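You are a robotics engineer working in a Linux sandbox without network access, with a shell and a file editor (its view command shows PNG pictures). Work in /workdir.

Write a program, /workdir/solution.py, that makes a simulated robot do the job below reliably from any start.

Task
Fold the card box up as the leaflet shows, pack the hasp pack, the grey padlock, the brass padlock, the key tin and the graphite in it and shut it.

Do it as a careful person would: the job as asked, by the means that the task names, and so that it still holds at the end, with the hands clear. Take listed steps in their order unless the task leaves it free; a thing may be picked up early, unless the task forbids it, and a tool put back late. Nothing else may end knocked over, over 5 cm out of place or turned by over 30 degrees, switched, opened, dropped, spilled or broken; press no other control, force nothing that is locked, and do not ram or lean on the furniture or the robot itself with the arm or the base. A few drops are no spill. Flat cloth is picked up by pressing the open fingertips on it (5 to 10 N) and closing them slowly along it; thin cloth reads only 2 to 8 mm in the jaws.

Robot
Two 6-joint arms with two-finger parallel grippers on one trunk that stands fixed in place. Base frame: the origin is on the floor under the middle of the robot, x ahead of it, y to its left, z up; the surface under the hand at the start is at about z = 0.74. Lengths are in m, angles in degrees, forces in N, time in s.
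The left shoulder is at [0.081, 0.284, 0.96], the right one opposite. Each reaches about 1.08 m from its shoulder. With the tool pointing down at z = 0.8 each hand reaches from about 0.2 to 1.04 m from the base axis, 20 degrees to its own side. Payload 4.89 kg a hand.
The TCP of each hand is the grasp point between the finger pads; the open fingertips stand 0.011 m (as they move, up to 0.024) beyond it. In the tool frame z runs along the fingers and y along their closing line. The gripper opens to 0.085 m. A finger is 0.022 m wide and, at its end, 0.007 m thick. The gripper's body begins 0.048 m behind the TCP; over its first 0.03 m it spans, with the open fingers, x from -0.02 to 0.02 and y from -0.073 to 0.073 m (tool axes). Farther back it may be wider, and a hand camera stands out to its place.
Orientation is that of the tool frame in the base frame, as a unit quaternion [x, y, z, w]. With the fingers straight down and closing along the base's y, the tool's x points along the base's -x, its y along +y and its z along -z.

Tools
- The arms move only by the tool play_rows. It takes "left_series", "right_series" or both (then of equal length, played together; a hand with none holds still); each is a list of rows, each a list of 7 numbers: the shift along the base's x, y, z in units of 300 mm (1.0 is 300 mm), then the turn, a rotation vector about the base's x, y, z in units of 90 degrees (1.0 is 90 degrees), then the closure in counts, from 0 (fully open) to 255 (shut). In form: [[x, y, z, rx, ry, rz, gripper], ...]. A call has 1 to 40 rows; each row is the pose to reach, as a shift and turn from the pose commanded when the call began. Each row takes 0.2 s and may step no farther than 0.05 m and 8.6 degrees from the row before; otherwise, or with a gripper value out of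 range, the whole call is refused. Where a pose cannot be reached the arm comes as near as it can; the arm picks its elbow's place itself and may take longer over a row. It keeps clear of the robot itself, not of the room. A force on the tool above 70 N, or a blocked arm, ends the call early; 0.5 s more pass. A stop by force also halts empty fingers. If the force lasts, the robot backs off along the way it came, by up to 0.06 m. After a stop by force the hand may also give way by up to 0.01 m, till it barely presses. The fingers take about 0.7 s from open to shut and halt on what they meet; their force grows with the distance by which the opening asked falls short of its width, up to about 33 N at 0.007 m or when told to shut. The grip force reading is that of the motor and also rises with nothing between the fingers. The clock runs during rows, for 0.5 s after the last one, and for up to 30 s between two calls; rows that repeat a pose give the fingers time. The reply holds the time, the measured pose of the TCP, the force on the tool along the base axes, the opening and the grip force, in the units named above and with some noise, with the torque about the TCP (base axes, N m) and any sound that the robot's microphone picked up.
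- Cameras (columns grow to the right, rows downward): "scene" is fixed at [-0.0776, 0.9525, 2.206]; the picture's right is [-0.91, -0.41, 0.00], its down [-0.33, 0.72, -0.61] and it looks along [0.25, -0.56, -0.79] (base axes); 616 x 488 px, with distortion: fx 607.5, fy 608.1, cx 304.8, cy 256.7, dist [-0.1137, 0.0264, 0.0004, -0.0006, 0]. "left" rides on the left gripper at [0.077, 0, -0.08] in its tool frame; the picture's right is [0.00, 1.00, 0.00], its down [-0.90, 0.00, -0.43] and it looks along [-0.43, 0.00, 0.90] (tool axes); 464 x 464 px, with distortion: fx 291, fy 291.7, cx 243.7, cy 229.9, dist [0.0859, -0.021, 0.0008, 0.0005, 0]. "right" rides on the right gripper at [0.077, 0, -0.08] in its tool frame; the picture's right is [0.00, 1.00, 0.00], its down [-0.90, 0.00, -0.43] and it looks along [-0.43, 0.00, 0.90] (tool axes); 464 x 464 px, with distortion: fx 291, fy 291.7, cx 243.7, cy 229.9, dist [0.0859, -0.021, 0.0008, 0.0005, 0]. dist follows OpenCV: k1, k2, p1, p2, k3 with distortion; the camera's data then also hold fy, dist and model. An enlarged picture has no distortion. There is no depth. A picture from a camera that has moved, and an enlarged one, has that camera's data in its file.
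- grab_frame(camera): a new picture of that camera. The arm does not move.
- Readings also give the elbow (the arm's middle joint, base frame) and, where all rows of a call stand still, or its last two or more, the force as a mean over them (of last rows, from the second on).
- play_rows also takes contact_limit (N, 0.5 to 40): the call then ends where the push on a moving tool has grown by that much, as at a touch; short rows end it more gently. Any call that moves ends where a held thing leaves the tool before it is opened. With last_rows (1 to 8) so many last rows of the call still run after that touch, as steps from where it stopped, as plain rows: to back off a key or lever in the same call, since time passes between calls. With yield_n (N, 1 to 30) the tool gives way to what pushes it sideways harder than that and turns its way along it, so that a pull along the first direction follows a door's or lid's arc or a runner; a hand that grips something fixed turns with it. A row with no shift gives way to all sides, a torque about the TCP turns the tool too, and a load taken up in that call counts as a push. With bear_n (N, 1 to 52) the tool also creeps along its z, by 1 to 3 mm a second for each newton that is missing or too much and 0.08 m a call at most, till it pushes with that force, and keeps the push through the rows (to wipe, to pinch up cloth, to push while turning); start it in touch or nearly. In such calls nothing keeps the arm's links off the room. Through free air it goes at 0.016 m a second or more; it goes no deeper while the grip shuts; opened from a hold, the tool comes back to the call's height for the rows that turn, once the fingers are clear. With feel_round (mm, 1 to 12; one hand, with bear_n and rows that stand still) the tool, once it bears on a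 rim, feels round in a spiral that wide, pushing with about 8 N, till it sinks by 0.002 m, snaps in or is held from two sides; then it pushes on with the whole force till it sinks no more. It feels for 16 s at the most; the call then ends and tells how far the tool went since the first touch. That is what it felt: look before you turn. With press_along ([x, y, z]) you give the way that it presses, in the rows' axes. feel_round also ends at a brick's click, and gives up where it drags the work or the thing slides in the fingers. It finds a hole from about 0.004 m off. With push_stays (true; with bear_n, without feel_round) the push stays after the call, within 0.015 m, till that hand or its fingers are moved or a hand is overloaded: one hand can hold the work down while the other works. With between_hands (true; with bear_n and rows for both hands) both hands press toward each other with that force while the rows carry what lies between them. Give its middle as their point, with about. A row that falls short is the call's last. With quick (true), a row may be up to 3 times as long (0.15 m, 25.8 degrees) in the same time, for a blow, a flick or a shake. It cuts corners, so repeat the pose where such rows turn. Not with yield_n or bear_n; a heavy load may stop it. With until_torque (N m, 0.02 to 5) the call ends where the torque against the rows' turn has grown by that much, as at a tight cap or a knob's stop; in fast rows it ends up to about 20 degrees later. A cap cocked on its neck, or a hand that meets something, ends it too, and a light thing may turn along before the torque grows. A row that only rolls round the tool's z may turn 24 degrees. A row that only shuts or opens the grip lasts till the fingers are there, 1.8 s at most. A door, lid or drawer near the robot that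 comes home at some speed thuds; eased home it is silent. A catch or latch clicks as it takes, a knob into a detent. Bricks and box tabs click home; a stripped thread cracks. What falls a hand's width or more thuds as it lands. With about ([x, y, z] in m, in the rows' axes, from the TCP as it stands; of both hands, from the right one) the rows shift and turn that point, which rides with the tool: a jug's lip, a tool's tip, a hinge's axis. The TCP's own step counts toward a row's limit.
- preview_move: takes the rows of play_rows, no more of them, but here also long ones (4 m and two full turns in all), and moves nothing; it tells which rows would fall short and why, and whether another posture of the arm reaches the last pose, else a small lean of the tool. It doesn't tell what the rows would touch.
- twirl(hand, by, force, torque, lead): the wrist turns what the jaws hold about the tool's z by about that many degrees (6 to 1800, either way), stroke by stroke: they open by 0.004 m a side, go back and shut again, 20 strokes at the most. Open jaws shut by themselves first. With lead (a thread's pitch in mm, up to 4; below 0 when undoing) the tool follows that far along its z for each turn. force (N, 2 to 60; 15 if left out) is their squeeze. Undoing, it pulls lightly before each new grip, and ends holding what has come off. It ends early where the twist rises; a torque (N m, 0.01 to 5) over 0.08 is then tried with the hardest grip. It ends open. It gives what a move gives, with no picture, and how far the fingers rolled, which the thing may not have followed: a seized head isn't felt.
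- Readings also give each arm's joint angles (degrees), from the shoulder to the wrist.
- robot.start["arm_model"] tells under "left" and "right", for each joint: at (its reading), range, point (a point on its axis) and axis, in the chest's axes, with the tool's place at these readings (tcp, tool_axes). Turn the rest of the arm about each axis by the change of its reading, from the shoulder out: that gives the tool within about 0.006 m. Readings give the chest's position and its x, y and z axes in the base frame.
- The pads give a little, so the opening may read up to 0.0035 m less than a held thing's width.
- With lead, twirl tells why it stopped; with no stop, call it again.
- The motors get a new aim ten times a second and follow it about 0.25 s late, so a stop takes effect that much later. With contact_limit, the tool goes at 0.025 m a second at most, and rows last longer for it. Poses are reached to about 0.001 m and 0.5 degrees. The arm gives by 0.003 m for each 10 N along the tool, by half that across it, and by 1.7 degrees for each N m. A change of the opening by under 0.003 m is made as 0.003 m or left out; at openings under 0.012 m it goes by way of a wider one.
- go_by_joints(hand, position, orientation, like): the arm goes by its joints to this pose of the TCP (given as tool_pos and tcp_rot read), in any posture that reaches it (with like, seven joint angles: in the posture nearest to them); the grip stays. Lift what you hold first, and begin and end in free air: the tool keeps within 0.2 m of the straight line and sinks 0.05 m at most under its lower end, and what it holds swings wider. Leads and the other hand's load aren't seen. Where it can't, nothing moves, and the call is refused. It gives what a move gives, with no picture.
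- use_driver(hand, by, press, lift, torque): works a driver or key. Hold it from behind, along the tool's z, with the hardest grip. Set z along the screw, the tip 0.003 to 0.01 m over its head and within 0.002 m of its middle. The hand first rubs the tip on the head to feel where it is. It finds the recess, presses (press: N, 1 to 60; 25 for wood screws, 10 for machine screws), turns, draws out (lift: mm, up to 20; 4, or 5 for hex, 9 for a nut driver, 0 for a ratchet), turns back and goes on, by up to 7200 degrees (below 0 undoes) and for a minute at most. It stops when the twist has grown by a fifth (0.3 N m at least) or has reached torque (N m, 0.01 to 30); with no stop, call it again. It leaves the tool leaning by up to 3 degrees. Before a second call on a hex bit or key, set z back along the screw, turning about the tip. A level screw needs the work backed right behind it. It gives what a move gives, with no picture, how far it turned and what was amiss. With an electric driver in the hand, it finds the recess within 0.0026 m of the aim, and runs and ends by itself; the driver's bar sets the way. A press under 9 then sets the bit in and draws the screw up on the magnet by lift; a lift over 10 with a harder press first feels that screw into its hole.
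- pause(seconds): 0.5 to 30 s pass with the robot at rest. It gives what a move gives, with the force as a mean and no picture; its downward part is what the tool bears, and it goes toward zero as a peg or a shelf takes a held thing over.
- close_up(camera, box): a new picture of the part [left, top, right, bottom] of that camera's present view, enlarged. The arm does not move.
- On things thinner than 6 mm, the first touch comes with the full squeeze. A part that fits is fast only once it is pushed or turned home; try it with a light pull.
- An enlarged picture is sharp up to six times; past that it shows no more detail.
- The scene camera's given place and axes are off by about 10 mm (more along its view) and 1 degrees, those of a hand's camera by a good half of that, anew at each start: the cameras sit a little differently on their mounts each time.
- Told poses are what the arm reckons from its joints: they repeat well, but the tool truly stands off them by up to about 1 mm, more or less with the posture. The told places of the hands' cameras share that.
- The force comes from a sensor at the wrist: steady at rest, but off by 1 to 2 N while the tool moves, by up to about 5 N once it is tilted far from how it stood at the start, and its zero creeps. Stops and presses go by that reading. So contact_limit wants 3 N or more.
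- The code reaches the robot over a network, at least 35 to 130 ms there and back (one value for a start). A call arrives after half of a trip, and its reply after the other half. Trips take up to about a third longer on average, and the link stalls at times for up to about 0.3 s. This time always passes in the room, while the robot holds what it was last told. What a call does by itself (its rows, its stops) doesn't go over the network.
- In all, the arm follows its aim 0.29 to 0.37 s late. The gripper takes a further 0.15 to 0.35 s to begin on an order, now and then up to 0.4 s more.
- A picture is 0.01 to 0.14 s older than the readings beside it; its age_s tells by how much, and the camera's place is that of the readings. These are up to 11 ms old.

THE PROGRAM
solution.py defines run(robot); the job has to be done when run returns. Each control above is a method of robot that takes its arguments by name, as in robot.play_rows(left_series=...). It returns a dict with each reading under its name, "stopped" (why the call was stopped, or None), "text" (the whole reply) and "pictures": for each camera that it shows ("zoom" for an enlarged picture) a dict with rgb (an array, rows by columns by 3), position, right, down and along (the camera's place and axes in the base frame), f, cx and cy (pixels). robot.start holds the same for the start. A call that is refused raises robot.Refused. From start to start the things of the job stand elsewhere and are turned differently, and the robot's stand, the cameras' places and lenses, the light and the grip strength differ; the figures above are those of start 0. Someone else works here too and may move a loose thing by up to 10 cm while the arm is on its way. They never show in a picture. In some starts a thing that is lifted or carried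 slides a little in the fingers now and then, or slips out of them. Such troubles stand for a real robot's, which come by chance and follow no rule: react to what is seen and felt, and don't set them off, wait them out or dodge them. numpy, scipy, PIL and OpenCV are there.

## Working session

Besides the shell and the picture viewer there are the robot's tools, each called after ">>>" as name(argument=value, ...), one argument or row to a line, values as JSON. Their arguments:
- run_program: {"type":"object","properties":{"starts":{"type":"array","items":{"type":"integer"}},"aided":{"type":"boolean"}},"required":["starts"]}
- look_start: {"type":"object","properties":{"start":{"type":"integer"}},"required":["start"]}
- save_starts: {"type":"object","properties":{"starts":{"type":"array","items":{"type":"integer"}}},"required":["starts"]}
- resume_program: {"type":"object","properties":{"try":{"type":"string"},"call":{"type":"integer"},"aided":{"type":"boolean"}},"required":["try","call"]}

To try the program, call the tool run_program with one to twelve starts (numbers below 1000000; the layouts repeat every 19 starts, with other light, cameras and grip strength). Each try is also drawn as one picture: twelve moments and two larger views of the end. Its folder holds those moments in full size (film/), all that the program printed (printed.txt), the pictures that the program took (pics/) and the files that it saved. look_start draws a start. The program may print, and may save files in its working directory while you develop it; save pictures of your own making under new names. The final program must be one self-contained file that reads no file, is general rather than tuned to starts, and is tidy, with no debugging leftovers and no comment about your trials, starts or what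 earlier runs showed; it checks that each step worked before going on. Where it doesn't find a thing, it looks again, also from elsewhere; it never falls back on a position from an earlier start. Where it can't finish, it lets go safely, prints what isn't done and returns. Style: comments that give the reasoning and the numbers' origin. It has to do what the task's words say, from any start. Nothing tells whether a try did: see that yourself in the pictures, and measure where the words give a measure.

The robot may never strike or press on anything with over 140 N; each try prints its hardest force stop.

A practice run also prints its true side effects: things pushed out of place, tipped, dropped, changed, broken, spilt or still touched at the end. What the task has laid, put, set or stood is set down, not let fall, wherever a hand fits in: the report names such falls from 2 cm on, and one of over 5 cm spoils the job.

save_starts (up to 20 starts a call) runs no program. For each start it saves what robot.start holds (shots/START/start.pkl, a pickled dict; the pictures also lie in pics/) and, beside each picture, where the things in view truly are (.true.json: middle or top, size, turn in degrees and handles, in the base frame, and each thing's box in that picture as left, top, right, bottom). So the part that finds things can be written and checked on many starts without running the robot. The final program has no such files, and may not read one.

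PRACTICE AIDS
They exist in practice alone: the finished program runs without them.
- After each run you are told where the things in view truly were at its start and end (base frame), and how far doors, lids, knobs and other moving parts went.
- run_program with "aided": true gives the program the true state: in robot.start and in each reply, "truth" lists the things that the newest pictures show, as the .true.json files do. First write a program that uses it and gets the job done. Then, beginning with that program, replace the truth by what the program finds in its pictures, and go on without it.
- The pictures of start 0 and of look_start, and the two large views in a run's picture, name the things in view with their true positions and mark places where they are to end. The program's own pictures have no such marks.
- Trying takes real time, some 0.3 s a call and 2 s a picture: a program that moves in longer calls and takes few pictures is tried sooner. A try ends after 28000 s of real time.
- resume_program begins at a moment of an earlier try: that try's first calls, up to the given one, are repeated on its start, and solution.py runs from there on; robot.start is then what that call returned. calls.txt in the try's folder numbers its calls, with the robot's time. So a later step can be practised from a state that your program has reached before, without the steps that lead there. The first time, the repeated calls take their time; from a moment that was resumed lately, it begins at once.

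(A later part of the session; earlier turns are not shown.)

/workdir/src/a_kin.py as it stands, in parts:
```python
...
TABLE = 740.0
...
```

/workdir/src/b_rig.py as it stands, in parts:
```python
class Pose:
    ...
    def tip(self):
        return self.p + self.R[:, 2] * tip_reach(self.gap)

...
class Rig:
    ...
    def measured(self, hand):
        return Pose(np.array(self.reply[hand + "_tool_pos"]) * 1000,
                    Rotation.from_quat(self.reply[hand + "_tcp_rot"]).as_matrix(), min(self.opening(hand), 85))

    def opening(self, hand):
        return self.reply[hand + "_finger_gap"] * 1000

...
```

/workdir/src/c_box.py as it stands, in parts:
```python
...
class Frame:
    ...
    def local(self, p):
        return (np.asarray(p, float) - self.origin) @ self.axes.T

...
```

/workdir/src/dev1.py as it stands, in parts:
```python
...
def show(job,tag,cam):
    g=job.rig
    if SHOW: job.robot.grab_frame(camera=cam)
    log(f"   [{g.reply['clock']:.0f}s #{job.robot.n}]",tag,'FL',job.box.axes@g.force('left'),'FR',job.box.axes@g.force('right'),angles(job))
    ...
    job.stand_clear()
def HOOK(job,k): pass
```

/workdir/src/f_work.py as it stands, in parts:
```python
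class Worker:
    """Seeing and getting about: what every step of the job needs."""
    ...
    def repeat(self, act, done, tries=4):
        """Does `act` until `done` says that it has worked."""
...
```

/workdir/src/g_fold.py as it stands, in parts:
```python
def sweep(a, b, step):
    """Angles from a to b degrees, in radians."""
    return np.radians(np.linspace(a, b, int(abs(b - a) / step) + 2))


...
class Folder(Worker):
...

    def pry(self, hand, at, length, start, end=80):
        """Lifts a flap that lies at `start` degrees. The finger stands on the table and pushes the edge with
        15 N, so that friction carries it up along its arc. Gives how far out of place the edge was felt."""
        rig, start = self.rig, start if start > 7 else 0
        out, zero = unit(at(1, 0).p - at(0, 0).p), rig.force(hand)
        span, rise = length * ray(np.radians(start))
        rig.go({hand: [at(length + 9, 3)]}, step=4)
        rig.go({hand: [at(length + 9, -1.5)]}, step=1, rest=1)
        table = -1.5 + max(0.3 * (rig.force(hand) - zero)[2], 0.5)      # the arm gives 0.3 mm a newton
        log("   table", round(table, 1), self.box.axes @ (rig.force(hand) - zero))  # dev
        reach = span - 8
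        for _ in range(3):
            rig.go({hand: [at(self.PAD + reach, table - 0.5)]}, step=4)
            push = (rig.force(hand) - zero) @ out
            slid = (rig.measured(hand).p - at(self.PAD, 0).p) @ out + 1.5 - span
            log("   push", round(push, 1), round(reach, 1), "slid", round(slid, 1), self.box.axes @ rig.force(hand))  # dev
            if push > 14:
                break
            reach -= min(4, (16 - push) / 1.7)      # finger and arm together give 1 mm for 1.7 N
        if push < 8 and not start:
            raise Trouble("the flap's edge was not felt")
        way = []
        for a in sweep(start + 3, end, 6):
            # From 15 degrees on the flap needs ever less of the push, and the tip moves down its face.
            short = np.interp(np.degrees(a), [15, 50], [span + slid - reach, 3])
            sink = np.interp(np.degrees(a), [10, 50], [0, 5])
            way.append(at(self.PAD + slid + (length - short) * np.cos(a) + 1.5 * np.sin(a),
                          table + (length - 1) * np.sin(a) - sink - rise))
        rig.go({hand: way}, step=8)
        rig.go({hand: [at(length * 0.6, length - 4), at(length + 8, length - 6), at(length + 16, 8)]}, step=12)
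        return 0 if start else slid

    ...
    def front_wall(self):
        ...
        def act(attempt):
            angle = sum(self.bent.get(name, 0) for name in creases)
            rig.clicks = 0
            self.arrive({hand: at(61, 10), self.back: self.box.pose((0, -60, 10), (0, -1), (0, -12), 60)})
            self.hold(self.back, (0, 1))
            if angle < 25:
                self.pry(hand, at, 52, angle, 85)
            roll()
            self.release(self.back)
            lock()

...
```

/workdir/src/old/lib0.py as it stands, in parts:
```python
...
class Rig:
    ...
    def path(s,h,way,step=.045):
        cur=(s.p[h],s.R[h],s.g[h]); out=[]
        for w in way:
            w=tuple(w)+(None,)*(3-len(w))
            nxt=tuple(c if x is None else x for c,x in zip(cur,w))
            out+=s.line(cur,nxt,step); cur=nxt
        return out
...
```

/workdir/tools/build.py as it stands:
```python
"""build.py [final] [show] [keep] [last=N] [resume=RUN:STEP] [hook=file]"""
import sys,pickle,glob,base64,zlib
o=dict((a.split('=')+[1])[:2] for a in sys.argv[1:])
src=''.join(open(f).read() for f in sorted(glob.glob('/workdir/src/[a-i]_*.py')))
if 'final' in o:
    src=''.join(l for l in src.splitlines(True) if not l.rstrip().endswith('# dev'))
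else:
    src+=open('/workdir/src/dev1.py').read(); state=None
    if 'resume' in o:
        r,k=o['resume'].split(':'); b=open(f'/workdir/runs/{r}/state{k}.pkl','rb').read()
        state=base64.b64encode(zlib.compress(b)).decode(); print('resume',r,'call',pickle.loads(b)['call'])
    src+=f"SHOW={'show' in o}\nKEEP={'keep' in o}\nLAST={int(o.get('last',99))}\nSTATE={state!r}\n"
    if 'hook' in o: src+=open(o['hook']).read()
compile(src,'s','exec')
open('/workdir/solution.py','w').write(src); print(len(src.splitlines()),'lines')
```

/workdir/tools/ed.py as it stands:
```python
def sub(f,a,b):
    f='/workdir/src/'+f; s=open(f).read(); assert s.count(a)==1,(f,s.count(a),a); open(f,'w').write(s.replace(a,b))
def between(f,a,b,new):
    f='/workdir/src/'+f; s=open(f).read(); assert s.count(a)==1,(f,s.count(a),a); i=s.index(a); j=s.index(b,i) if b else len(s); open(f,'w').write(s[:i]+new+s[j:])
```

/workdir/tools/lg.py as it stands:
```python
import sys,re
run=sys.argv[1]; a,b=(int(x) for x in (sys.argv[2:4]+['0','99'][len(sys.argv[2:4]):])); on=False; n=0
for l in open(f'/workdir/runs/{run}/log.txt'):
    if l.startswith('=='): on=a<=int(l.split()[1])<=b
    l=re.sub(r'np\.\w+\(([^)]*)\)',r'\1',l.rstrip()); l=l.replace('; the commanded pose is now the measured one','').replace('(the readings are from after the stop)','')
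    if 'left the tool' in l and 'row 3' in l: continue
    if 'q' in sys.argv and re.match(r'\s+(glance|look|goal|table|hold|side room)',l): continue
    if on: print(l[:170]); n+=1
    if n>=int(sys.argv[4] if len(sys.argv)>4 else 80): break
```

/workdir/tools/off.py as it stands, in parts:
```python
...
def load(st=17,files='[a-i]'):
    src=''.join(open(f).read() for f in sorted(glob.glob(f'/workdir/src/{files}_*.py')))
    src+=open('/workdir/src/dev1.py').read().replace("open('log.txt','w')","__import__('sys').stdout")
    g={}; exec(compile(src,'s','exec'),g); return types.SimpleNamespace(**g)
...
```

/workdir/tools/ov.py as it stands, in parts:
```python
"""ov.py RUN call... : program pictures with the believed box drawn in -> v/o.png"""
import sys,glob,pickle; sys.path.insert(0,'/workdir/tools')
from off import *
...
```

View /workdir/v/o.png

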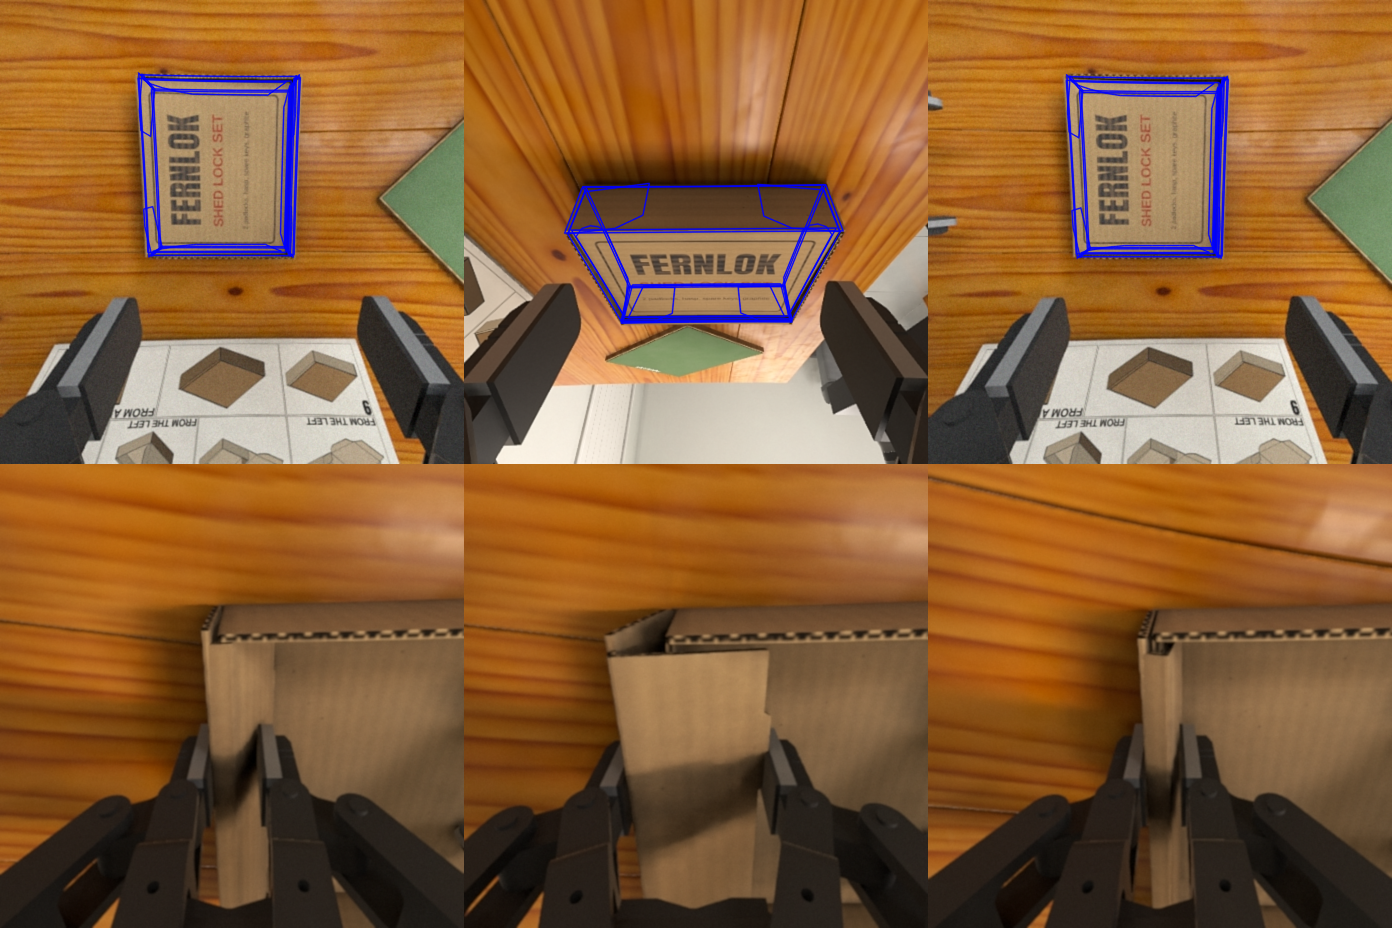

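```bash
cd /workdir && for s in 0 9; do python3 tools/lg.py 044_start$s 1 8 90 q | grep -vE "ear mid|ear peak|!! room [3-6]" | cut -c1-130; done; grep -h -E "^ *\[.*(fw|wt|iw)=" runs/023_start17/log.txt runs/024_start17/log.txt runs/025_start17/log.txt | cut -c1-150 | head -40
```

```text
== 1 fold the sides up #13 18s real 16
   push 15.5 41.5 slid -0.7 [-15.6   1.5   6.2]
   [55s #28] peak FL [-11.5   1.3   5.5] FR [ 0.5 -0.1 43.3] rs=145 rfe=-24 rbe=-24
   [64s #34] true at [ 0.1 -0.1] 0.0 rs=86
   [81s #44] true at [-0.2 -0.4] -0.0
   push 14.4 41.5 slid -1.0 [15.  -1.4  0.2]
   [118s #59] peak FL [-7.3 -0.2 45.8] FR [11.2 -0.6  5.2] ls=145 lbe=-26 rfe=-11 lfe=-26
   [127s #65] true at [-0.2 -0.2] -0.0 ls=86 lfe=-12 lbe=-12
== 2 fold the front ears in #65 127s real 145
   [168s #92] true at [-0.1 -0.2] 0.2 lfe=82 rfe=82 rs=86
== 3 lock the front wall #92 168s real 192
   push 16.2 44.0 slid -1.4 [ 0.4 16.   5. ]
   [205s #108] rolled FL [-4.7 -1.7 28.4] FR [-4.1 -5.2 44.5] rfe=90 wt=47 iw=121 fw=90 lfe=90
   [218s #116] press 38 clicks 0 FL [ 0.7  0.1 -0. ] FR [-8.4 -5.9 41.4] wt=70 iw=107 ls=88 rs=88
   HEARD click, click
   [222s #120] press 37 clicks 2 FL [-0.1  2.1  0.4] FR [-6.5 -6.9 36.6] wt=91 iw=90
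   [233s #126] true at [-2.1 -0.4] 0.4
== 4 fold the back ears in #126 233s real 282
   [275s #153] true at [ 0.  -0.9] 0.2 lbe=83
== 5 lift the tuck #153 275s real 339
   push 18.4 33.0 slid -0.9 [ -0.8 -18.4  -0.2]
   [311s #168] peak FL [-4.5  8.3 45.4] FR [ 1.3 -2.7  2.5] tuck=108 rbe=82
   [321s #174] true at [-0.4 -0.7] 0.0 tuck=63
== 6 fold the back wall up #174 321s real 389
   [342s #185] raised 98 FL [-1.8 -1.5 15.4] FR [-1.  -1.9 -3.9] tuck=36 bw=90 lbe=90
   [361s #194] true at [-0.1 -0.4] -0.3 tuck=63 lbe=83 lid=-3
== 7 fold the wings in #194 361s real 441
   [378s #204] true at [ 0.1 -0.2] -0.1
   push 16.0 32.8 slid -0.8 [15.9 -0.5  1.6]
   [415s #219] peak FL [-6.8  1.8 44.9] FR [2.7 0.6 3.7] llw=157 lid=0 bw=5
   [424s #225] true at [ 0.2 -1. ] 0.7 llw=94
   [433s #231] true at [ 0.3 -1.2] 0.7
   [441s #237] true at [ 0.1 -1. ] 0.7
   push 12.3 32.8 slid -1.7 [-12.1   2.5   4.6]
   push 15.9 30.6 slid -2.3 [-15.8   1.    4.9]
   [478s #251] peak FL [-4.   0.3  2.5] FR [-2.1 -0.  46. ] rlw=155
   [488s #257] true at [-0.1 -1.1] 0.6
== 8 raise the lid #257 488s real 574
   [509s #268] raised 98 FL [-0.1  1.  15.3] FR [-2.9 -2.6 -9.2] tuck=34 bw=90 rbe=90
   [529s #278] true at [ 0.  -0.4] 0.0 tuck=60 rlw=92
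== 1 fold the sides up #13 18s real 17
   push 16.7 41.5 slid -1.3 [-17.1   1.5   6.8]
   [56s #28] peak FL [-12.7   0.2   6.3] FR [-1.   0.4 44.3] rs=146 rfe=-28 rbe=-28
   [68s #34] true at [0.1 0.6] -0.0 rs=87
   [84s #44] true at [0.7 0.6] 0.1
   push 17.0 41.5 slid -1.0 [16.8 -3.1 -0.3]
   [120s #59] peak FL [-7.6  1.4 45.4] FR [11.1 -0.1  5.5] ls=146 lbe=-28 rfe=-13 lfe=-28
   [131s #65] true at [0.6 0.3] -0.0 ls=87 lfe=-13 lbe=-13
== 2 fold the front ears in #65 131s real 145
   [172s #92] true at [0.7 0.6] 0.0 lfe=83 rfe=82
== 3 lock the front wall #92 172s real 195
   push 14.2 44.0 slid -1.5 [-1.3 14.6  4.6]
   [209s #108] rolled FL [-4.  -3.1 23.3] FR [-3.7 -4.9 43.8] rfe=90 wt=48 iw=122 fw=90 lfe=90
   STOP stopped in row 8 (left hand): the held thing left the tool
   HEARD click, click
   [224s #117] press 38 clicks 2 FL [-0.4  0.5 -0.1] FR [-7.1 -4.1 39.2] wt=92 iw=89 ls=89 rs=89
   [236s #123] true at [-1.1  0.2] 0.5 iw=86
== 4 fold the back ears in #123 236s real 280
   [244s #129] true at [0.3 0.3] 0.2
   [253s #135] true at [0.5 0.1] 0.1
   [294s #160] true at [0.5 0.1] 0.4 lbe=82
== 5 lift the tuck #160 294s real 348
   push 15.5 33.0 slid -1.6 [ -2.9 -15.3   1.5]
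   [330s #175] peak FL [-6.1  6.8 43.6] FR [-0.9 -2.1  2.5] tuck=109 rbe=84
   [338s #180] true at [0.4 0.2] 0.4 tuck=64
== 6 fold the back wall up #180 338s real 394
   [359s #191] raised 98 FL [-0.2 -0.4 16. ] FR [-0.2 -3.2 -7.1] tuck=38 bw=90
   [379s #200] true at [0.3 0.1] 0.3 tuck=64 lid=-3
== 7 fold the wings in #200 379s real 445
   [398s #211] true at [0.2 0.7] -0.0
   push 18.8 32.8 slid -0.7 [18.   1.6  0. ]
   [435s #226] peak FL [-6.3  3.4 44.7] FR [ 3.4 -0.6  3.3] llw=158 lid=0 bw=4
   [444s #231] true at [0.2 0.8] 0.4 llw=95
   [453s #237] true at [0.5 0.9] 0.4
   [461s #243] true at [0.5 0.7] 0.4
   push 11.8 32.8 slid -2.2 [-12.3   0.6   5.4]
   push 15.4 30.3 slid -2.7 [-15.9   2.8   6. ]
   [499s #257] peak FL [-4.1  0.7  3.3] FR [-1.9  2.6 44.8] rlw=158
   [508s #263] true at [0.2 0.6] 0.4
== 8 raise the lid #263 508s real 576
   [518s #269] true at [0.1 0.4] 0.5
   [526s #275] true at [0.3 0.7] 0.4
   [546s #284] raised 98 FL [-0.4  0.6 16.7] FR [ 1.1 -3.5 -8. ] tuck=36 bw=90
   [567s #294] true at [0.2 1. ] -0.3 tuck=62 rlw=94
[126s] up FL [0.4 1.7 3.8] FR [-2.1 -3.3 44.2] at[0.4 0.1 1. ] tilt0 iw=66 wt=20 fw=72 rfe=87 lfe=87 rs=85 lbe=-10 ls=84 
[129s] open FL [-0.8  0.2  3. ] FR [-2.4 -3.6 44. ] at[0.4 0.1 1. ] tilt0 wt=19 iw=62 fw=77 lfe=88 rbe=-13 
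[132s] 182 FL [-1.7  2.1  3.9] FR [-2.1 -3.3 43.8] at[0.4 0.1 1. ] tilt0 wt=22 iw=68 fw=91 rfe=91 lfe=91 
[134s] 197 FL [0.2 0.9 3.8] FR [-2.2 -3.4 43.9] at[0.4 0.1 1. ] tilt0 iw=82 
[136s] 215 FL [ 0.4 -0.6  3.6] FR [-2.1 -3.  43.8] at[0.4 0.1 1. ] tilt0 iw=98 
[138s] 232 FL [-1.1  0.3  6.5] FR [-2.1 -2.9 43.7] at[0.4 0.1 1. ] tilt0 wt=21 iw=114 
[141s] 247 FL [-2.2 -0.8  9.2] FR [-2.  -2.9 43.5] at[0.4 0.1 1. ] tilt0 wt=27 iw=120 fw=90 rfe=90 lfe=90 rs=86 ls=86 
[143s] 260 FL [-2.5 -1.7 10.6] FR [-2.  -2.8 43.5] at[0.4 0.1 1. ] tilt0 wt=37 iw=124 rs=87 ls=87 
[145s] 272 FL [-0.5 -0.3  7.2] FR [-2.1 -2.9 43.6] at[0.4 0.1 1. ] tilt0 wt=54 iw=122 fw=91 rs=88 ls=88 
[147s] pinch FL [0.6 2.9 4.3] FR [-2.1 -2.9 43.7] at[0.4 0.1 1. ] tilt0 wt=57 
[149s] pull down FL [-5.5  6.9 19.5] FR [-1.6 -3.1 43. ] at[0.4 0.1 1. ] tilt0 wt=58 iw=121 
[155s] free FL [ 0.3 -0.9 -0.4] FR [-1.4 -2.9 43.2] at[0.4 0.1 1. ] tilt0 iw=72 wt=32 fw=52 ls=86 rfe=85 lfe=84 
[127s] up FL [0.7 1.6 3.9] FR [-2.4 -3.1 43.9] at[0.4 0.1 1. ] tilt0 iw=64 wt=20 rfe=87 fw=73 rs=85 lbe=-10 ls=84 lfe=87 
[130s] open FL [-0.4 -0.1  3.2] FR [-2.3 -3.5 43.9] at[0.4 0.1 1. ] tilt0 wt=18 rfe=88 iw=59 fw=78 lfe=88 rbe=-13 
[137s] rolled FL [-2.4 -0.2 23.5] FR [-2.1 -2.9 43.4] at[0.4 0.1 1. ] tilt0 rfe=90 wt=51 iw=122 fw=90 rs=87 lfe=90 ls=87 
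[141s] over FL [0.4 0.1 6.6] FR [-0.2  0.3  0.5] at[0.4 0.1 1. ] tilt0 wt=53 iw=121 
[145s] press FL [1.4 1.2 5.3] FR [-2.7 -1.  12.7] at[0.4 0.1 2. ] tilt0 wt=55 iw=120 
[147s] press FL [1.3 1.2 3.4] FR [-4.4 -1.7 19. ] at[ 0.6 -0.8  2. ] tilt0 wt=60 iw=116 
[148s] press FL [2. 1. 2.] FR [-6.6 -2.9 24.7] at[ 0.6 -0.8  2. ] tilt0 wt=70 iw=107 fw=90 ls=88 rs=88 
[154s] free FL [ 0.2 -0.3  0.1] FR [ 0.3 -0.   0.2] at[-0.4 -1.1  2. ] tilt0 iw=72 lfe=84 wt=39 rfe=85 fw=52 ls=86 rs=87 
[127s] up FL [-1.2  1.5  3.4] FR [-2.5 -3.2 44.2] at[0.4 0.1 1. ] tilt0 iw=65 wt=20 rfe=87 fw=74 rs=85 lbe=-10 ls=84 lfe=87 
[130s] open FL [-1.1  0.   3.2] FR [-2.3 -3.4 43.9] at[0.4 0.1 1. ] tilt0 wt=18 rfe=88 iw=59 fw=79 lfe=88 rbe=-13 
[138s] rolled FL [-2.2  0.4 11.8] FR [-2.  -2.9 43.5] at[0.4 0.1 1. ] tilt0 rfe=90 wt=49 iw=122 fw=90 rs=87 lfe=90 ls=87 
[142s] over FL [-1.7  1.   7.2] FR [-0.1 -0.   0. ] at[0.4 0.1 1. ] tilt0 wt=52 iw=121 
[145s] press FL [1.1 2.2 3.1] FR [-6.  -2.8 22.4] at[0.4 0.1 2. ] tilt0 wt=62 iw=114 ls=88 rs=88 
[146s] press FL [1.9 2.7 2.6] FR [-5.6 -3.6 21.7] at[ 0.6 -0.8  2. ] tilt0 wt=66 
[151s] press FL [ 1.6 -0.2  0.2] FR [-9.2 -3.6 38.1] at[ 0.6 -0.8  2. ] tilt0 wt=92 iw=89 fw=90 ls=89 rs=89  heard: click, click
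[155s] opened FL [ 0.4 -0.3  0.2] FR [-7.8 -4.  35.1] at[ 1.6 -0.6  2. ] tilt0 wt=95 iw=86 
[157s] free FL [ 0.  -0.1  0. ] FR [-0.   0.6 -0.4] at[1.3 0.4 2. ] tilt0 wt=94 
```

```bash
cd /workdir && cat > src/hook_trace.py <<'E'
def HOOK(job,k):
    go=job.rig.go
    def traced(ways,**o):
        go(ways,**o)
        if job.front in ways and job.rig.aim[job.front].tip[2]<TABLE+90:
            job.show(f"gap {job.rig.opening(job.front):.0f} tip {job.box.local(job.rig.measured(job.front).tip)[1:]}",job.front)
    job.rig.go=traced
E
python3 tools/build.py show last=4 resume=044_start14:3 hook=src/hook_trace.py
```

```text
resume 044_start14 call 92
1602 lines
```

>>> resume_program(
  try="044_start14",
  call=92,
  aided=true,
)

```text
start 14: the program ran to its end; ended at 414 s after 191 calls; force stops 0; side effects: none; picture: runs/045_start14/film.png
truly, at the start (base frame, m): card box middle [0.425, -0.21, 0.741], turned -7.0 degrees; hasp pack middle [0.577, 0.237, 0.76], turned 83.0 degrees; card box inside top [0.425, -0.208, 0.743], turned -7.0 degrees; grey padlock middle [0.671, 0.304, 0.76], turned 83.0 degrees; brass padlock middle [0.662, 0.216, 0.759], turned 83.0 degrees; key tin middle [0.556, 0.343, 0.76], turned 83.0 degrees; graphite middle [0.508, 0.253, 0.76], turned 83.0 degrees; box leaflet middle [0.721, -0.2, 0.873], turned -87.0 degrees; card box right back ear middle [0.565, -0.114, 0.741], turned to 0.0 degrees (shut 90.0, open 0.0); card box right side middle [0.55, -0.226, 0.741], turned to 0.0 degrees (shut 90.0, open 0.0); card box right lid wing middle [0.569, -0.001, 0.741], turned to 0.0 degrees (shut 90.0, open 0.0); card box right front ear middle [0.535, -0.34, 0.741], turned to -0.0 degrees (shut 90.0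, open 0.0); card box back wall middle [0.44, -0.097, 0.741], turned to -0.0 degrees (shut 90.0, open 0.0); shed set board middle [0.593, 0.273, 0.745], turned 83.0 degrees; card box lid middle [0.454, 0.011, 0.741], turned to 0.0 degrees (shut 90.0, open 0.0); card box front wall middle [0.411, -0.323, 0.741], turned to -0.0 degrees (shut 90.0, open 0.0)
truly, at the end (base frame, m): card box middle [0.508, -0.3, 0.742], turned 14.0 degrees; hasp pack middle [0.577, 0.237, 0.76], turned 83.0 degrees; card box inside top [0.507, -0.298, 0.743], turned 14.0 degrees; grey padlock middle [0.671, 0.304, 0.76], turned 83.0 degrees; brass padlock middle [0.662, 0.216, 0.759], turned 83.0 degrees; key tin middle [0.556, 0.343, 0.76], turned 83.0 degrees; graphite middle [0.508, 0.253, 0.76], turned 83.0 degrees; card box inner wall middle [0.531, -0.392, 0.793], turned to 54.3 degrees (shut 90.0, open 0.0); card box wall top middle [0.537, -0.415, 0.783], turned to 56.8 degrees (shut 90.0, open 0.0); card box right front ear middle [0.601, -0.367, 0.768], turned to 84.8 degrees (shut 90.0, open 0.0); card box right side middle [0.607, -0.274, 0.766], turned to 86.9 degrees (shut 90.0, open 0.0); box leaflet middle [0.721, -0.2, 0.873], turned -87.0 degrees; card box front wall middle [0.534, -0.401, 0.761], turned to 51.1 degrees (shut 90.0, open 0.0); card box right back ear middle [0.585, -0.164, 0.766], turned to -12.8 degrees (shut 90.0, open 0.0); card box right lid wing middle [0.564, -0.053, 0.742], turned to 1.2 degrees (shut 90.0, open 0.0); card box lid middle [0.452, -0.085, 0.742], turned to -0.0 degrees (shut 90.0, open 0.0)
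truly, parts that move: card box right back ear turns from 90 (shut) to 0 (open) degrees: 0 at the start, -27.7 to 0 on the way, -12.8 at the end; card box right side turns from 90 (shut) to 0 (open) degrees: 0 at the start, 0 to 146.1 on the way, 86.9 at the end; card box right lid wing turns from 90 (shut) to 0 (open) degrees: 0 at the start, 0 to 1.2 on the way, 1.2 at the end; card box right front ear turns from 90 (shut) to 0 (open) degrees: -0 at the start, -27.7 to 153.1 on the way, 84.8 at the end; card box back wall turns from 90 (shut) to 0 (open) degrees: -0 at the start, -0.3 to 5.1 on the way, 0 at the end; card box lid turns from 90 (shut) to 0 (open) degrees: 0 at the start, 0 to 0.2 on the way, -0 at the end; card box front wall turns from 90 (shut) to 0 (open) degrees: -0 at the start, -0.1 to 88.8 on the way, 51.1 at the end; card box lid flap turns from 90 (shut) to 0 (open) degrees: 0 at the start, 0 to 0 on the way, 0 at the end
```

```bash
cd /workdir && python3 tools/lg.py 045_start14 3 3 75 q | grep -v "room" | cut -c1-150
```

```text
== 3 lock the front wall #93 174s real 1
   [177s #95] gap 0 tip [202.   73.1] FL [-0.6 -0.6  1. ] FR [ 0.2 -0.3  0.6] lbe=-13 ls=86 rbe=-13 rs=86 lfe=82
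   [179s #99] gap 0 tip [202.4  10. ] FL [-0.9 -0.9  1. ] FR [ 0.2 -0.7 -0.1]
   [185s #104] gap 0 tip [201.8   3.4] FL [-3.7 -0.8 42.1] FR [-0.  -0.5  0.8]
   [188s #106] gap 0 tip [202.   -0.5] FL [-4.  -0.9 44. ] FR [-1.7 -1.5  4.7]
   [189s #108] gap 0 tip [196.  -0.] FL [-4.  -1.8 44.5] FR [-0.2 12.4  0.3]
   push 12.9 44.0 slid -1.9 [-0.2 12.4  0.3]
   [190s #110] gap 0 tip [195.2  -0.2] FL [-3.8 -2.4 44.5] FR [-1.5 16.9  0.6]
   push 17.5 42.2 slid -2.8 [-1.5 16.9  0.6]
   [194s #112] gap 0 tip [153.7  51.2] FL [-3.4 -2.7 44. ] FR [-2.3  6.6 14.9] iw=20 wt=60 rfe=81
   [197s #114] gap 0 tip [208.9   7.5] FL [-3.3 -3.4 45.1] FR [ 0.2 -0.8  0.4] iw=6 wt=27
   [202s #116] gap 0 tip [78.8 66.8] FL [-3.2 -2.7 44.5] FR [-1.3  1.6  3.1] iw=15 lfe=85 wt=73 fw=64 ls=84 rs=84
   [205s #118] gap 41 tip [89.1 52.4] FL [-3.  -3.1 44.5] FR [-1.   0.9  4.3] wt=70 iw=14 fw=68
   [211s #120] gap 19 tip [80.6 22.9] FL [-1.9 -1.8 43.7] FR [ -0.8 -13.9  23.1] lfe=90 wt=97 iw=62 fw=89 ls=90 rs=90 rfe=90
   [211s #121] rolled FL [-1.9 -1.8 43.7] FR [ -0.8 -13.9  23.1]
   [218s #126] gap 19 tip [82.8 22.8] FL [-1.2 -2.2  9.1] FR [-2.3 -7.  22.9]
   [221s #129] gap 19 tip [82.8 22.9] FL [-4.3 -6.4 23. ] FR [-0.8 -0.3  1.7]
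   [221s #130] press 38 clicks 0 FL [-4.3 -6.4 23. ] FR [-0.8 -0.3  1.7]
   [223s #132] gap 19 tip [82.8 22.9] FL [-4.7 -7.1 23.3] FR [ 1.7  1.3 -0.9]
   [225s #135] gap 19 tip [82.8 23. ] FL [-5.  -7.4 24.9] FR [ 2.   1.2 -0.8]
   [225s #136] press 37 clicks 0 FL [-5.  -7.4 24.9] FR [ 2.   1.2 -0.8]
   [227s #138] gap 19 tip [82.8 23. ] FL [-4.8 -7.3 24.9] FR [ 2.1  1.2 -0.7]
   [230s #141] gap 19 tip [82.8 23.2] FL [-5.5 -7.9 28.3] FR [ 2.7  1.8 -1.3]
   [230s #142] press 35 clicks 0 FL [-5.5 -7.9 28.3] FR [ 2.7  1.8 -1.3]
   [232s #144] gap 30 tip [82.4 24.9] FL [-4.6 -5.9 27.8] FR [ 1.1 -0.7  1.3] iw=49
   [242s #149] true at [ 1.  -0.5] -0.1 iw=36 rfe=85 rs=87 wt=57 fw=51
   [249s #154] gap 0 tip [202.    9.7] FL [-0.5 -0.8  1.4] FR [ 0.6 -0.6  0.4] ls=87 lfe=85
   [258s #159] gap 0 tip [78.4 67.2] FL [-2.  -2.3 42.7] FR [0.1 0.2 0.7] wt=61 fw=59
   [262s #161] gap 53 tip [98.8 61.1] FL [-1.2 -2.7 42.8] FR [-5.7 16.6 23. ] iw=27 wt=48 fw=52
   [267s #163] gap 81 tip [85.7 30.8] FL [-1.7 -3.2 44.7] FR [1.5 2.5 9. ] lfe=90 iw=53 wt=65 fw=72 ls=90 rs=90 rfe=90
   [267s #164] rolled FL [-1.7 -3.2 44.7] FR [1.5 2.5 9. ]
   [276s #170] gap 80 tip [86.4 32.6] FL [-1.3 -5.2 14.1] FR [-0.   2.1  6.5] lfe=88 iw=50 wt=67 fw=70
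   [280s #173] gap 78 tip [87.1 33.9] FL [-2.9 -3.3 27.6] FR [ 0.1 -1.6  4.1]
   [280s #174] press 38 clicks 0 FL [-2.9 -3.3 27.6] FR [ 0.1 -1.6  4.1]
   [281s #176] gap 78 tip [87.1 33.9] FL [-2.8 -3.4 27.6] FR [ 1.6 -1.2  4.8]
   [284s #179] gap 77 tip [87.6 34.5] FL [-2.9 -2.9 29.5] FR [ 1.8 -1.5  3.5]
   [284s #180] press 37 clicks 0 FL [-2.9 -2.9 29.5] FR [ 1.8 -1.5  3.5]
   [286s #182] gap 77 tip [87.7 34.5] FL [-2.7 -2.4 29.5] FR [ 2.  -1.2  3.6]
   [289s #185] gap 77 tip [86.9 35.2] FL [-2.5 -1.9 31.9] FR [-1.  -2.7  3.7]
   [289s #186] press 35 clicks 0 FL [-2.5 -1.9 31.9] FR [-1.  -2.7  3.7]
   [291s #188] gap 76 tip [86.9 35.4] FL [-2.1 -1.9 31.8] FR [-1.2 -1.8  3.6]
   STOP stopped in row 5 (right hand): the held thing left the tool
   [300s #194] true at [ 0.8 -1. ] -0.0 iw=36 rfe=85 wt=57 rs=87 fw=51 lfe=85
   [307s #199] gap 0 tip [202.2   9.7] FL [-0.6 -0.1  1.1] FR [ 0.4 -0.6  0.7] ls=87
   [316s #204] gap 0 tip [78.7 67.1] FL [-3.2 -0.9 44.4] FR [1.  0.  0.4] wt=60 fw=59
   [320s #206] gap 58 tip [92.4 56. ] FL [-3.2 -1.2 44.2] FR [0.1 4.3 3.6] iw=41 wt=44 fw=56
   STOP stopped in row 19 (right hand): the held thing left the tool
   STOP stopped in row 4 (right hand): the held thing left the tool
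   [329s #210] gap 51 tip [79.  21.1] FL [-2.5  5.  44.7] FR [  0.7 -19.9   7.8] lfe=89 iw=91 fw=74 wt=33 ls=90 rs=90 rfe=89
   [329s #211] rolled FL [-2.5  5.  44.7] FR [  0.7 -19.9   7.8]
   [336s #216] gap 51 tip [85.4 20.3] FL [-1.2 -2.2  7.3] FR [ 0.4 -3.   6.1]
   [340s #219] gap 51 tip [85.6 20.1] FL [-3.5 -5.3 19.5] FR [ 2.3 -0.7 -1.2]
   [340s #220] press 38 clicks 0 FL [-3.5 -5.3 19.5] FR [ 2.3 -0.7 -1.2]
   [341s #222] gap 51 tip [85.6 20.1] FL [-3.5 -5.  19.6] FR [ 2.4 -0.7 -1.4]
   [344s #225] gap 50 tip [85.6 20.2] FL [-3.7 -5.2 21.1] FR [ 2.8 -0.6 -1.2]
   [344s #226] press 37 clicks 0 FL [-3.7 -5.2 21.1] FR [ 2.8 -0.6 -1.2]
   [345s #228] gap 50 tip [85.6 20.2] FL [-3.6 -5.  20.8] FR [ 2.9 -0.7 -1.1] fw=76
   [348s #231] gap 50 tip [85.6 20.3] FL [-4.5 -6.3 24.3] FR [ 3.3 -0.4 -1.2]
   [348s #232] press 35 clicks 0 FL [-4.5 -6.3 24.3] FR [ 3.3 -0.4 -1.2]
   [349s #234] gap 50 tip [85.6 20.1] FL [-4.3 -5.9 24. ] FR [ 3.3 -0.3 -1.2]
   [358s #239] true at [ 0.9 -0.4] -0.0 iw=54 wt=46 rfe=84 fw=50 rs=87 lfe=85
```

```bash
cd /workdir && head -12 runs/023_start17/log.txt | cut -c1-160; grep -n "def pry" -A32 runs/023_start17/solution.py | head -48; python3 - <<'E'
import pickle
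k=pickle.load(open('/workdir/runs/045_start14/kept.pkl','rb'))
for t in k[112][2]:
    if 'inner' in t['name'] or 'wall top' in t['name']: print(t)
E
python3 tools/ov.py 045_start14 110 112 114 raw
```

```text
[126s] up FL [0.4 1.7 3.8] FR [-2.1 -3.3 44.2] at[0.4 0.1 1. ] tilt0 iw=66 wt=20 fw=72 rfe=87 lfe=87 rs=85 lbe=-10 ls=84 
[129s] open FL [-0.8  0.2  3. ] FR [-2.4 -3.6 44. ] at[0.4 0.1 1. ] tilt0 wt=19 iw=62 fw=77 lfe=88 rbe=-13 
[132s] 182 FL [-1.7  2.1  3.9] FR [-2.1 -3.3 43.8] at[0.4 0.1 1. ] tilt0 wt=22 iw=68 fw=91 rfe=91 lfe=91 
    gap 45.019128753430145 44.699999999999996 1.1
[134s] 197 FL [0.2 0.9 3.8] FR [-2.2 -3.4 43.9] at[0.4 0.1 1. ] tilt0 iw=82 
    gap 42.6025784641723 42.0 0.9
[136s] 215 FL [ 0.4 -0.6  3.6] FR [-2.1 -3.  43.8] at[0.4 0.1 1. ] tilt0 iw=98 
    gap 37.58470285354383 39.300000000000004 0.7
[138s] 232 FL [-1.1  0.3  6.5] FR [-2.1 -2.9 43.7] at[0.4 0.1 1. ] tilt0 wt=21 iw=114 
    gap 30.780041307478093 30.900000000000002 1.7
[141s] 247 FL [-2.2 -0.8  9.2] FR [-2.  -2.9 43.5] at[0.4 0.1 1. ] tilt0 wt=27 iw=120 fw=90 rfe=90 lfe=90 rs=86 ls=86 
    gap 23.471773322508415 25.6 7.5
351:    def pry(self, hand, at, length, angle=80):
352-        out = unit(at(1, 0).p - at(0, 0).p)
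353-        reach = length - 8
354-        zero = self.rig.force(hand)
355-        self.go({hand: [at(length + 9, 3), at(length + 9, -1.5)]}, step=3)
356-        table = -1.5 + max(0.3 * (self.rig.force(hand) - zero)[2], 0.5)
357-        log('   table', round(table,1), self.box.axes @ self.rig.force(hand))
358-        for _ in range(3):
359-            self.go({hand: [at(5.7 + reach, table - 0.5)]}, step=4)
360-            push = (self.rig.force(hand) - zero) @ out
361-            edge = (self.rig.measured(hand).p - at(5.7, 0).p) @ out
362-            log('   push', round(push, 1), round(reach,1), self.box.axes @ self.rig.force(hand), 'edge', round(edge,1))
363-            if push > 12.5:
364-                break
365-            reach -= min(4, (15 - push) / 1.7)
366-        slid = edge + 1.5 - length
367-        way = []
368-        for a in sweep(3, angle, 6):
369-            short = np.interp(np.degrees(a), [15, 50], [length + slid - reach, 3])
370-            sink = np.interp(np.degrees(a), [10, 50], [0, 5])
371-            way.append(at(5.7 + slid + (length - short) * np.cos(a) + 1.5 * np.sin(a), table + (length - 1) * np.sin(a) - sink))
372-        self.go({hand: way}, step=8)
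373-        self.dev.show('pried', cams=[hand])
374-        return slid
375-
376-    def crease(self, hand, at, length, slid, peak, hold):
377-        r = length - 13
378-
379-        def inward(a):
380-            gap = np.interp(np.degrees(a), [50, 90], [50, 24])
381-            if a <= np.pi / 2:
382-                return at(slid + length * np.cos(a) + 1.5 * np.sin(a) - gap / 2, length * np.sin(a) - 13, gap)
383-            return at(slid + r * np.cos(a) + 1.5 * np.sin(a) - gap / 2, 1.5 + r * np.sin(a) - 1.5 * np.cos(a), gap)
{'name': 'card box inner wall', 'centre': [0.489, -0.46, 0.771], 'handles': [[0.49, -0.463, 0.787]], 'moves': 'turns', 'axis': [-0.99, -0.12, 0.0], 'pivot': [0.489, -0.456, 0.747], 'now': 19.5, 'shut_open': [90.0, 0.0]}
{'name': 'card box wall top', 'centre': [0.489, -0.455, 0.745], 'moves': 'turns', 'axis': [-0.99, -0.12, 0.0], 'pivot': [0.488, -0.453, 0.741], 'now': 60.2, 'shut_open': [90.0, 0.0]}
```

View /workdir/v/o.png

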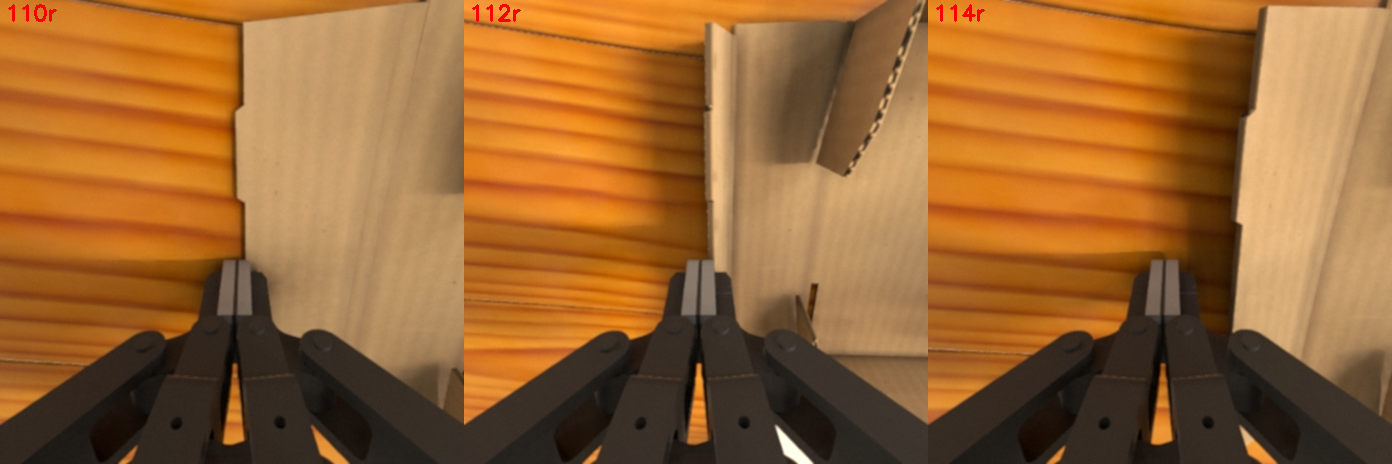

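```bash
cd /workdir
python3 - <<'E'
import sys; sys.path.insert(0,'/workdir/tools')
from ed import *
sub('g_fold.py','def pry(self, hand, at, length, start, end=80):','def pry(self, hand, at, length, start, newtons=16, easing=(15, 50)):')
sub('g_fold.py','''        reach = span - 8
''','''        reach = span - newtons / 2
''')
sub('g_fold.py','''            if push > 14:
                break
            reach -= min(4, (16 - push) / 1.7)''','''            if push > newtons - 2:
                break
            reach -= min(4, (newtons - push) / 1.7)''')
sub('g_fold.py','for a in sweep(start + 3, end, 6):','for a in sweep(start + 3, 82, 6):')
sub('g_fold.py','np.interp(np.degrees(a), [15, 50], [span','np.interp(np.degrees(a), easing, [span')
sub('g_fold.py','''        rig.go({hand: way}, step=8)
''','''        if TRACE:  # dev
            for k in range(0, len(way) - 2, 2): rig.go({hand: way[k:k + 2]}, step=8)  # dev
            way = way[-2:]  # dev
        rig.go({hand: way}, step=8)
        self.show("pried", hand)  # dev
''')
sub('g_fold.py','self.pry(hand, at, 52, angle, 85)','self.pry(hand, at, 52, angle, 22, (45, 82))')
sub('dev1.py','def HOOK(job,k): pass','def HOOK(job,k): pass\nTRACE=False')
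E
cat >> src/hook_trace.py <<'E'
    job.repeat=lambda act,done,tries=1: Worker.repeat(job,act,done,1)
TRACE=True
E
python3 tools/build.py show last=4 resume=044_start14:3 hook=src/hook_trace.py
```

```text
resume 044_start14 call 92
1609 lines
```

>>> resume_program(
  try="044_start14",
  call=92,
  aided=true,
)

```text
start 14: the program ran to its end; ended at 248 s after 69 calls; force stops 0; side effects: none; picture: runs/046_start14/film.png
truly, at the start (base frame, m): card box middle [0.425, -0.21, 0.741], turned -7.0 degrees; hasp pack middle [0.577, 0.237, 0.76], turned 83.0 degrees; card box inside top [0.425, -0.208, 0.743], turned -7.0 degrees; grey padlock middle [0.671, 0.304, 0.76], turned 83.0 degrees; brass padlock middle [0.662, 0.216, 0.759], turned 83.0 degrees; key tin middle [0.556, 0.343, 0.76], turned 83.0 degrees; graphite middle [0.508, 0.253, 0.76], turned 83.0 degrees; box leaflet middle [0.721, -0.2, 0.873], turned -87.0 degrees; card box right back ear middle [0.565, -0.114, 0.741], turned to 0.0 degrees (shut 90.0, open 0.0); card box right side middle [0.55, -0.226, 0.741], turned to 0.0 degrees (shut 90.0, open 0.0); card box right lid wing middle [0.569, -0.001, 0.741], turned to 0.0 degrees (shut 90.0, open 0.0); card box right front ear middle [0.535, -0.34, 0.741], turned to -0.0 degrees (shut 90.0, open 0.0); card box back wall middle [0.44, -0.097, 0.741], turned to -0.0 degrees (shut 90.0, open 0.0); shed set board middle [0.593, 0.273, 0.745], turned 83.0 degrees; card box lid middle [0.454, 0.011, 0.741], turned to 0.0 degrees (shut 90.0, open 0.0); card box front wall middle [0.411, -0.323, 0.741], turned to -0.0 degrees (shut 90.0, open 0.0)
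truly, at the end (base frame, m): card box middle [0.474, -0.316, 0.742], turned 6.0 degrees; hasp pack middle [0.577, 0.237, 0.76], turned 83.0 degrees; card box inside top [0.474, -0.315, 0.743], turned 6.0 degrees; grey padlock middle [0.671, 0.304, 0.76], turned 83.0 degrees; brass padlock middle [0.662, 0.216, 0.759], turned 83.0 degrees; key tin middle [0.556, 0.343, 0.76], turned 83.0 degrees; graphite middle [0.508, 0.253, 0.76], turned 83.0 degrees; card box wall top middle [0.483, -0.402, 0.791], turned to 81.4 degrees (shut 90.0, open 0.0); card box right side middle [0.575, -0.305, 0.766], turned to 88.8 degrees (shut 90.0, open 0.0); card box inner wall middle [0.483, -0.398, 0.767], turned to 97.6 degrees (shut 90.0, open 0.0); card box front wall middle [0.484, -0.405, 0.766], turned to 89.5 degrees (shut 90.0, open 0.0); card box right lid wing middle [0.565, -0.08, 0.742], turned to 0.0 degrees (shut 90.0, open 0.0); card box lid middle [0.45, -0.095, 0.741], turned to 0.1 degrees (shut 90.0, open 0.0); card box right back ear middle [0.569, -0.193, 0.766], turned to -12.8 degrees (shut 90.0, open 0.0); box leaflet middle [0.721, -0.2, 0.873], turned -87.0 degrees; card box lid flap middle [0.439, 0.008, 0.742], turned to 0.0 degrees (shut 90.0, open 0.0)
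truly, parts that move: card box right back ear turns from 90 (shut) to 0 (open) degrees: 0 at the start, -12.8 to 0 on the way, -12.8 at the end; card box right side turns from 90 (shut) to 0 (open) degrees: 0 at the start, 0 to 88.8 on the way, 88.8 at the end; card box right lid wing turns from 90 (shut) to 0 (open) degrees: 0 at the start, 0 to 0 on the way, 0 at the end; card box right front ear turns from 90 (shut) to 0 (open) degrees: -0 at the start, -0 to 90 on the way, 89.6 at the end; card box back wall turns from 90 (shut) to 0 (open) degrees: -0 at the start, -0.9 to -0 on the way, -0.1 at the end; card box lid turns from 90 (shut) to 0 (open) degrees: 0 at the start, 0 to 0.1 on the way, 0.1 at the end; card box front wall turns from 90 (shut) to 0 (open) degrees: -0 at the start, -0 to 90.6 on the way, 89.5 at the end; card box lid flap turns from 90 (shut) to 0 (open) degrees: 0 at the start, 0 to 0 on the way, 0 at the end
```

```bash
cd /workdir && python3 tools/lg.py 046_start14 3 3 45 q | grep -v "room" | cut -c1-150
```

```text
== 3 lock the front wall #93 174s real 1
   [177s #95] gap 0 tip [202.1  72.9] FL [-0.5 -0.6  1. ] FR [ 0.2 -0.5  0.7] lbe=-13 ls=86 rbe=-13 rs=86 lfe=82
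   [179s #99] gap 0 tip [202.3  10.2] FL [-1.  -0.6  0.7] FR [ 0.5 -0.4  0.4]
   [185s #104] gap 0 tip [201.6   3.5] FL [-2.3 -2.3 42.3] FR [ 0.2 -0.6  0.5]
   [188s #106] gap 0 tip [201.7  -0.6] FL [-2.5 -2.5 42.7] FR [-2.2 -1.3  5.1]
   [190s #108] gap 0 tip [194.9   0.1] FL [-3.1 -4.6 43.4] FR [ 0.7 19.5  0.9]
   push 19.8 41.0 slid -3.1 [ 0.7 19.5  0.9]
   [191s #110] gap 0 tip [194.4  -0.1] FL [-2.4 -5.1 43.3] FR [-0.9 20.4  1.2]
   push 20.7 39.7 slid -3.6 [-0.9 20.4  1.2]
   [192s #112] gap 0 tip [193.2   8.7] FL [-4.1 -8.5 44.3] FR [-1.  19.6  2.2] iw=6 wt=5
   [193s #114] gap 0 tip [190.5  17.8] FL [-3.6 -8.7 44.2] FR [ 0.7 17.   3.8] iw=11 wt=11
   [194s #116] gap 0 tip [187.1  25.8] FL [-3.8 -7.7 43.9] FR [ 1.5 15.2  4.3] iw=16 wt=15
   [196s #118] gap 0 tip [180.9  33.4] FL [-3.8 -7.1 44. ] FR [-0.7 12.9  7.1] iw=28
   [197s #120] gap 0 tip [175.  39.] FL [-3.7 -7.4 44.1] FR [ 1.3 10.6  7.6] iw=38 rfe=81
   [198s #122] gap 0 tip [167.2  44.1] FL [-3.6 -7.7 43.7] FR [1.  7.6 7.7] iw=50
   [200s #124] gap 0 tip [158.2  47.3] FL [-3.5 -6.9 43.6] FR [0.3 5.1 7.1] iw=63
   [201s #126] gap 0 tip [153.3  48.3] FL [-3.5 -7.1 43.9] FR [0.2 4.  7.3] iw=70
   [201s #127] pried FL [-3.5 -7.1 43.9] FR [0.2 4.  7.3]
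   [203s #129] gap 0 tip [208.6   7.5] FL [-3.5 -7.2 43.9] FR [ 0.4 -0.9  0.3] iw=33 wt=3
   [209s #131] gap 0 tip [78.3 66.8] FL [-2.6 -5.8 43.4] FR [-1.1  1.9  3.5] iw=76 wt=15 lfe=86 fw=69 ls=84 rs=84
   [212s #133] gap 41 tip [88.6 52.8] FL [-2.7 -6.  43.5] FR [-0.1  0.7  4.9] wt=12 iw=71 fw=74
   STOP stopped in row 22 (right hand): the held thing left the tool
   [218s #136] gap 13 tip [83.2 17.7] FL [-1.7 -4.  44.5] FR [-0.5 -7.9 12.7] lfe=90 wt=50 iw=122 fw=90 ls=87 rfe=90 rs=87
   [218s #137] rolled FL [-1.7 -4.  44.5] FR [-0.5 -7.9 12.7]
   STOP stopped in row 2 (right hand): the held thing left the tool
   [229s #144] gap 9 tip [84.9 16.4] FL [-3.  -4.  17.5] FR [2.  1.6 0.4] wt=58
   [232s #147] gap 12 tip [84.  17.1] FL [-3.2 -4.8 28.4] FR [ 2.   0.3 -0.1] wt=70 iw=104
   [232s #148] press 38 clicks 0 FL [-3.2 -4.8 28.4] FR [ 2.   0.3 -0.1]
   [234s #150] gap 10 tip [84.5 17.2] FL [-3.  -5.1 28.1] FR [1.2 0.7 0.6] iw=109
   HEARD click, click
   [238s #153] gap 12 tip [83.8 17.8] FL [-3.1 -4.9 28.6] FR [ 0.7  0.5 -0.3] wt=81 iw=98
   [238s #154] press 37 clicks 2 FL [-3.1 -4.9 28.6] FR [ 0.7  0.5 -0.3]
   [240s #156] gap 30 tip [83.7 18.4] FL [-2.7 -4.3 28. ] FR [ 0.5 -0.3  0.1]
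   [248s #161] true at [-0.1 -0.8] 0.1
DONE 248.1 112
```

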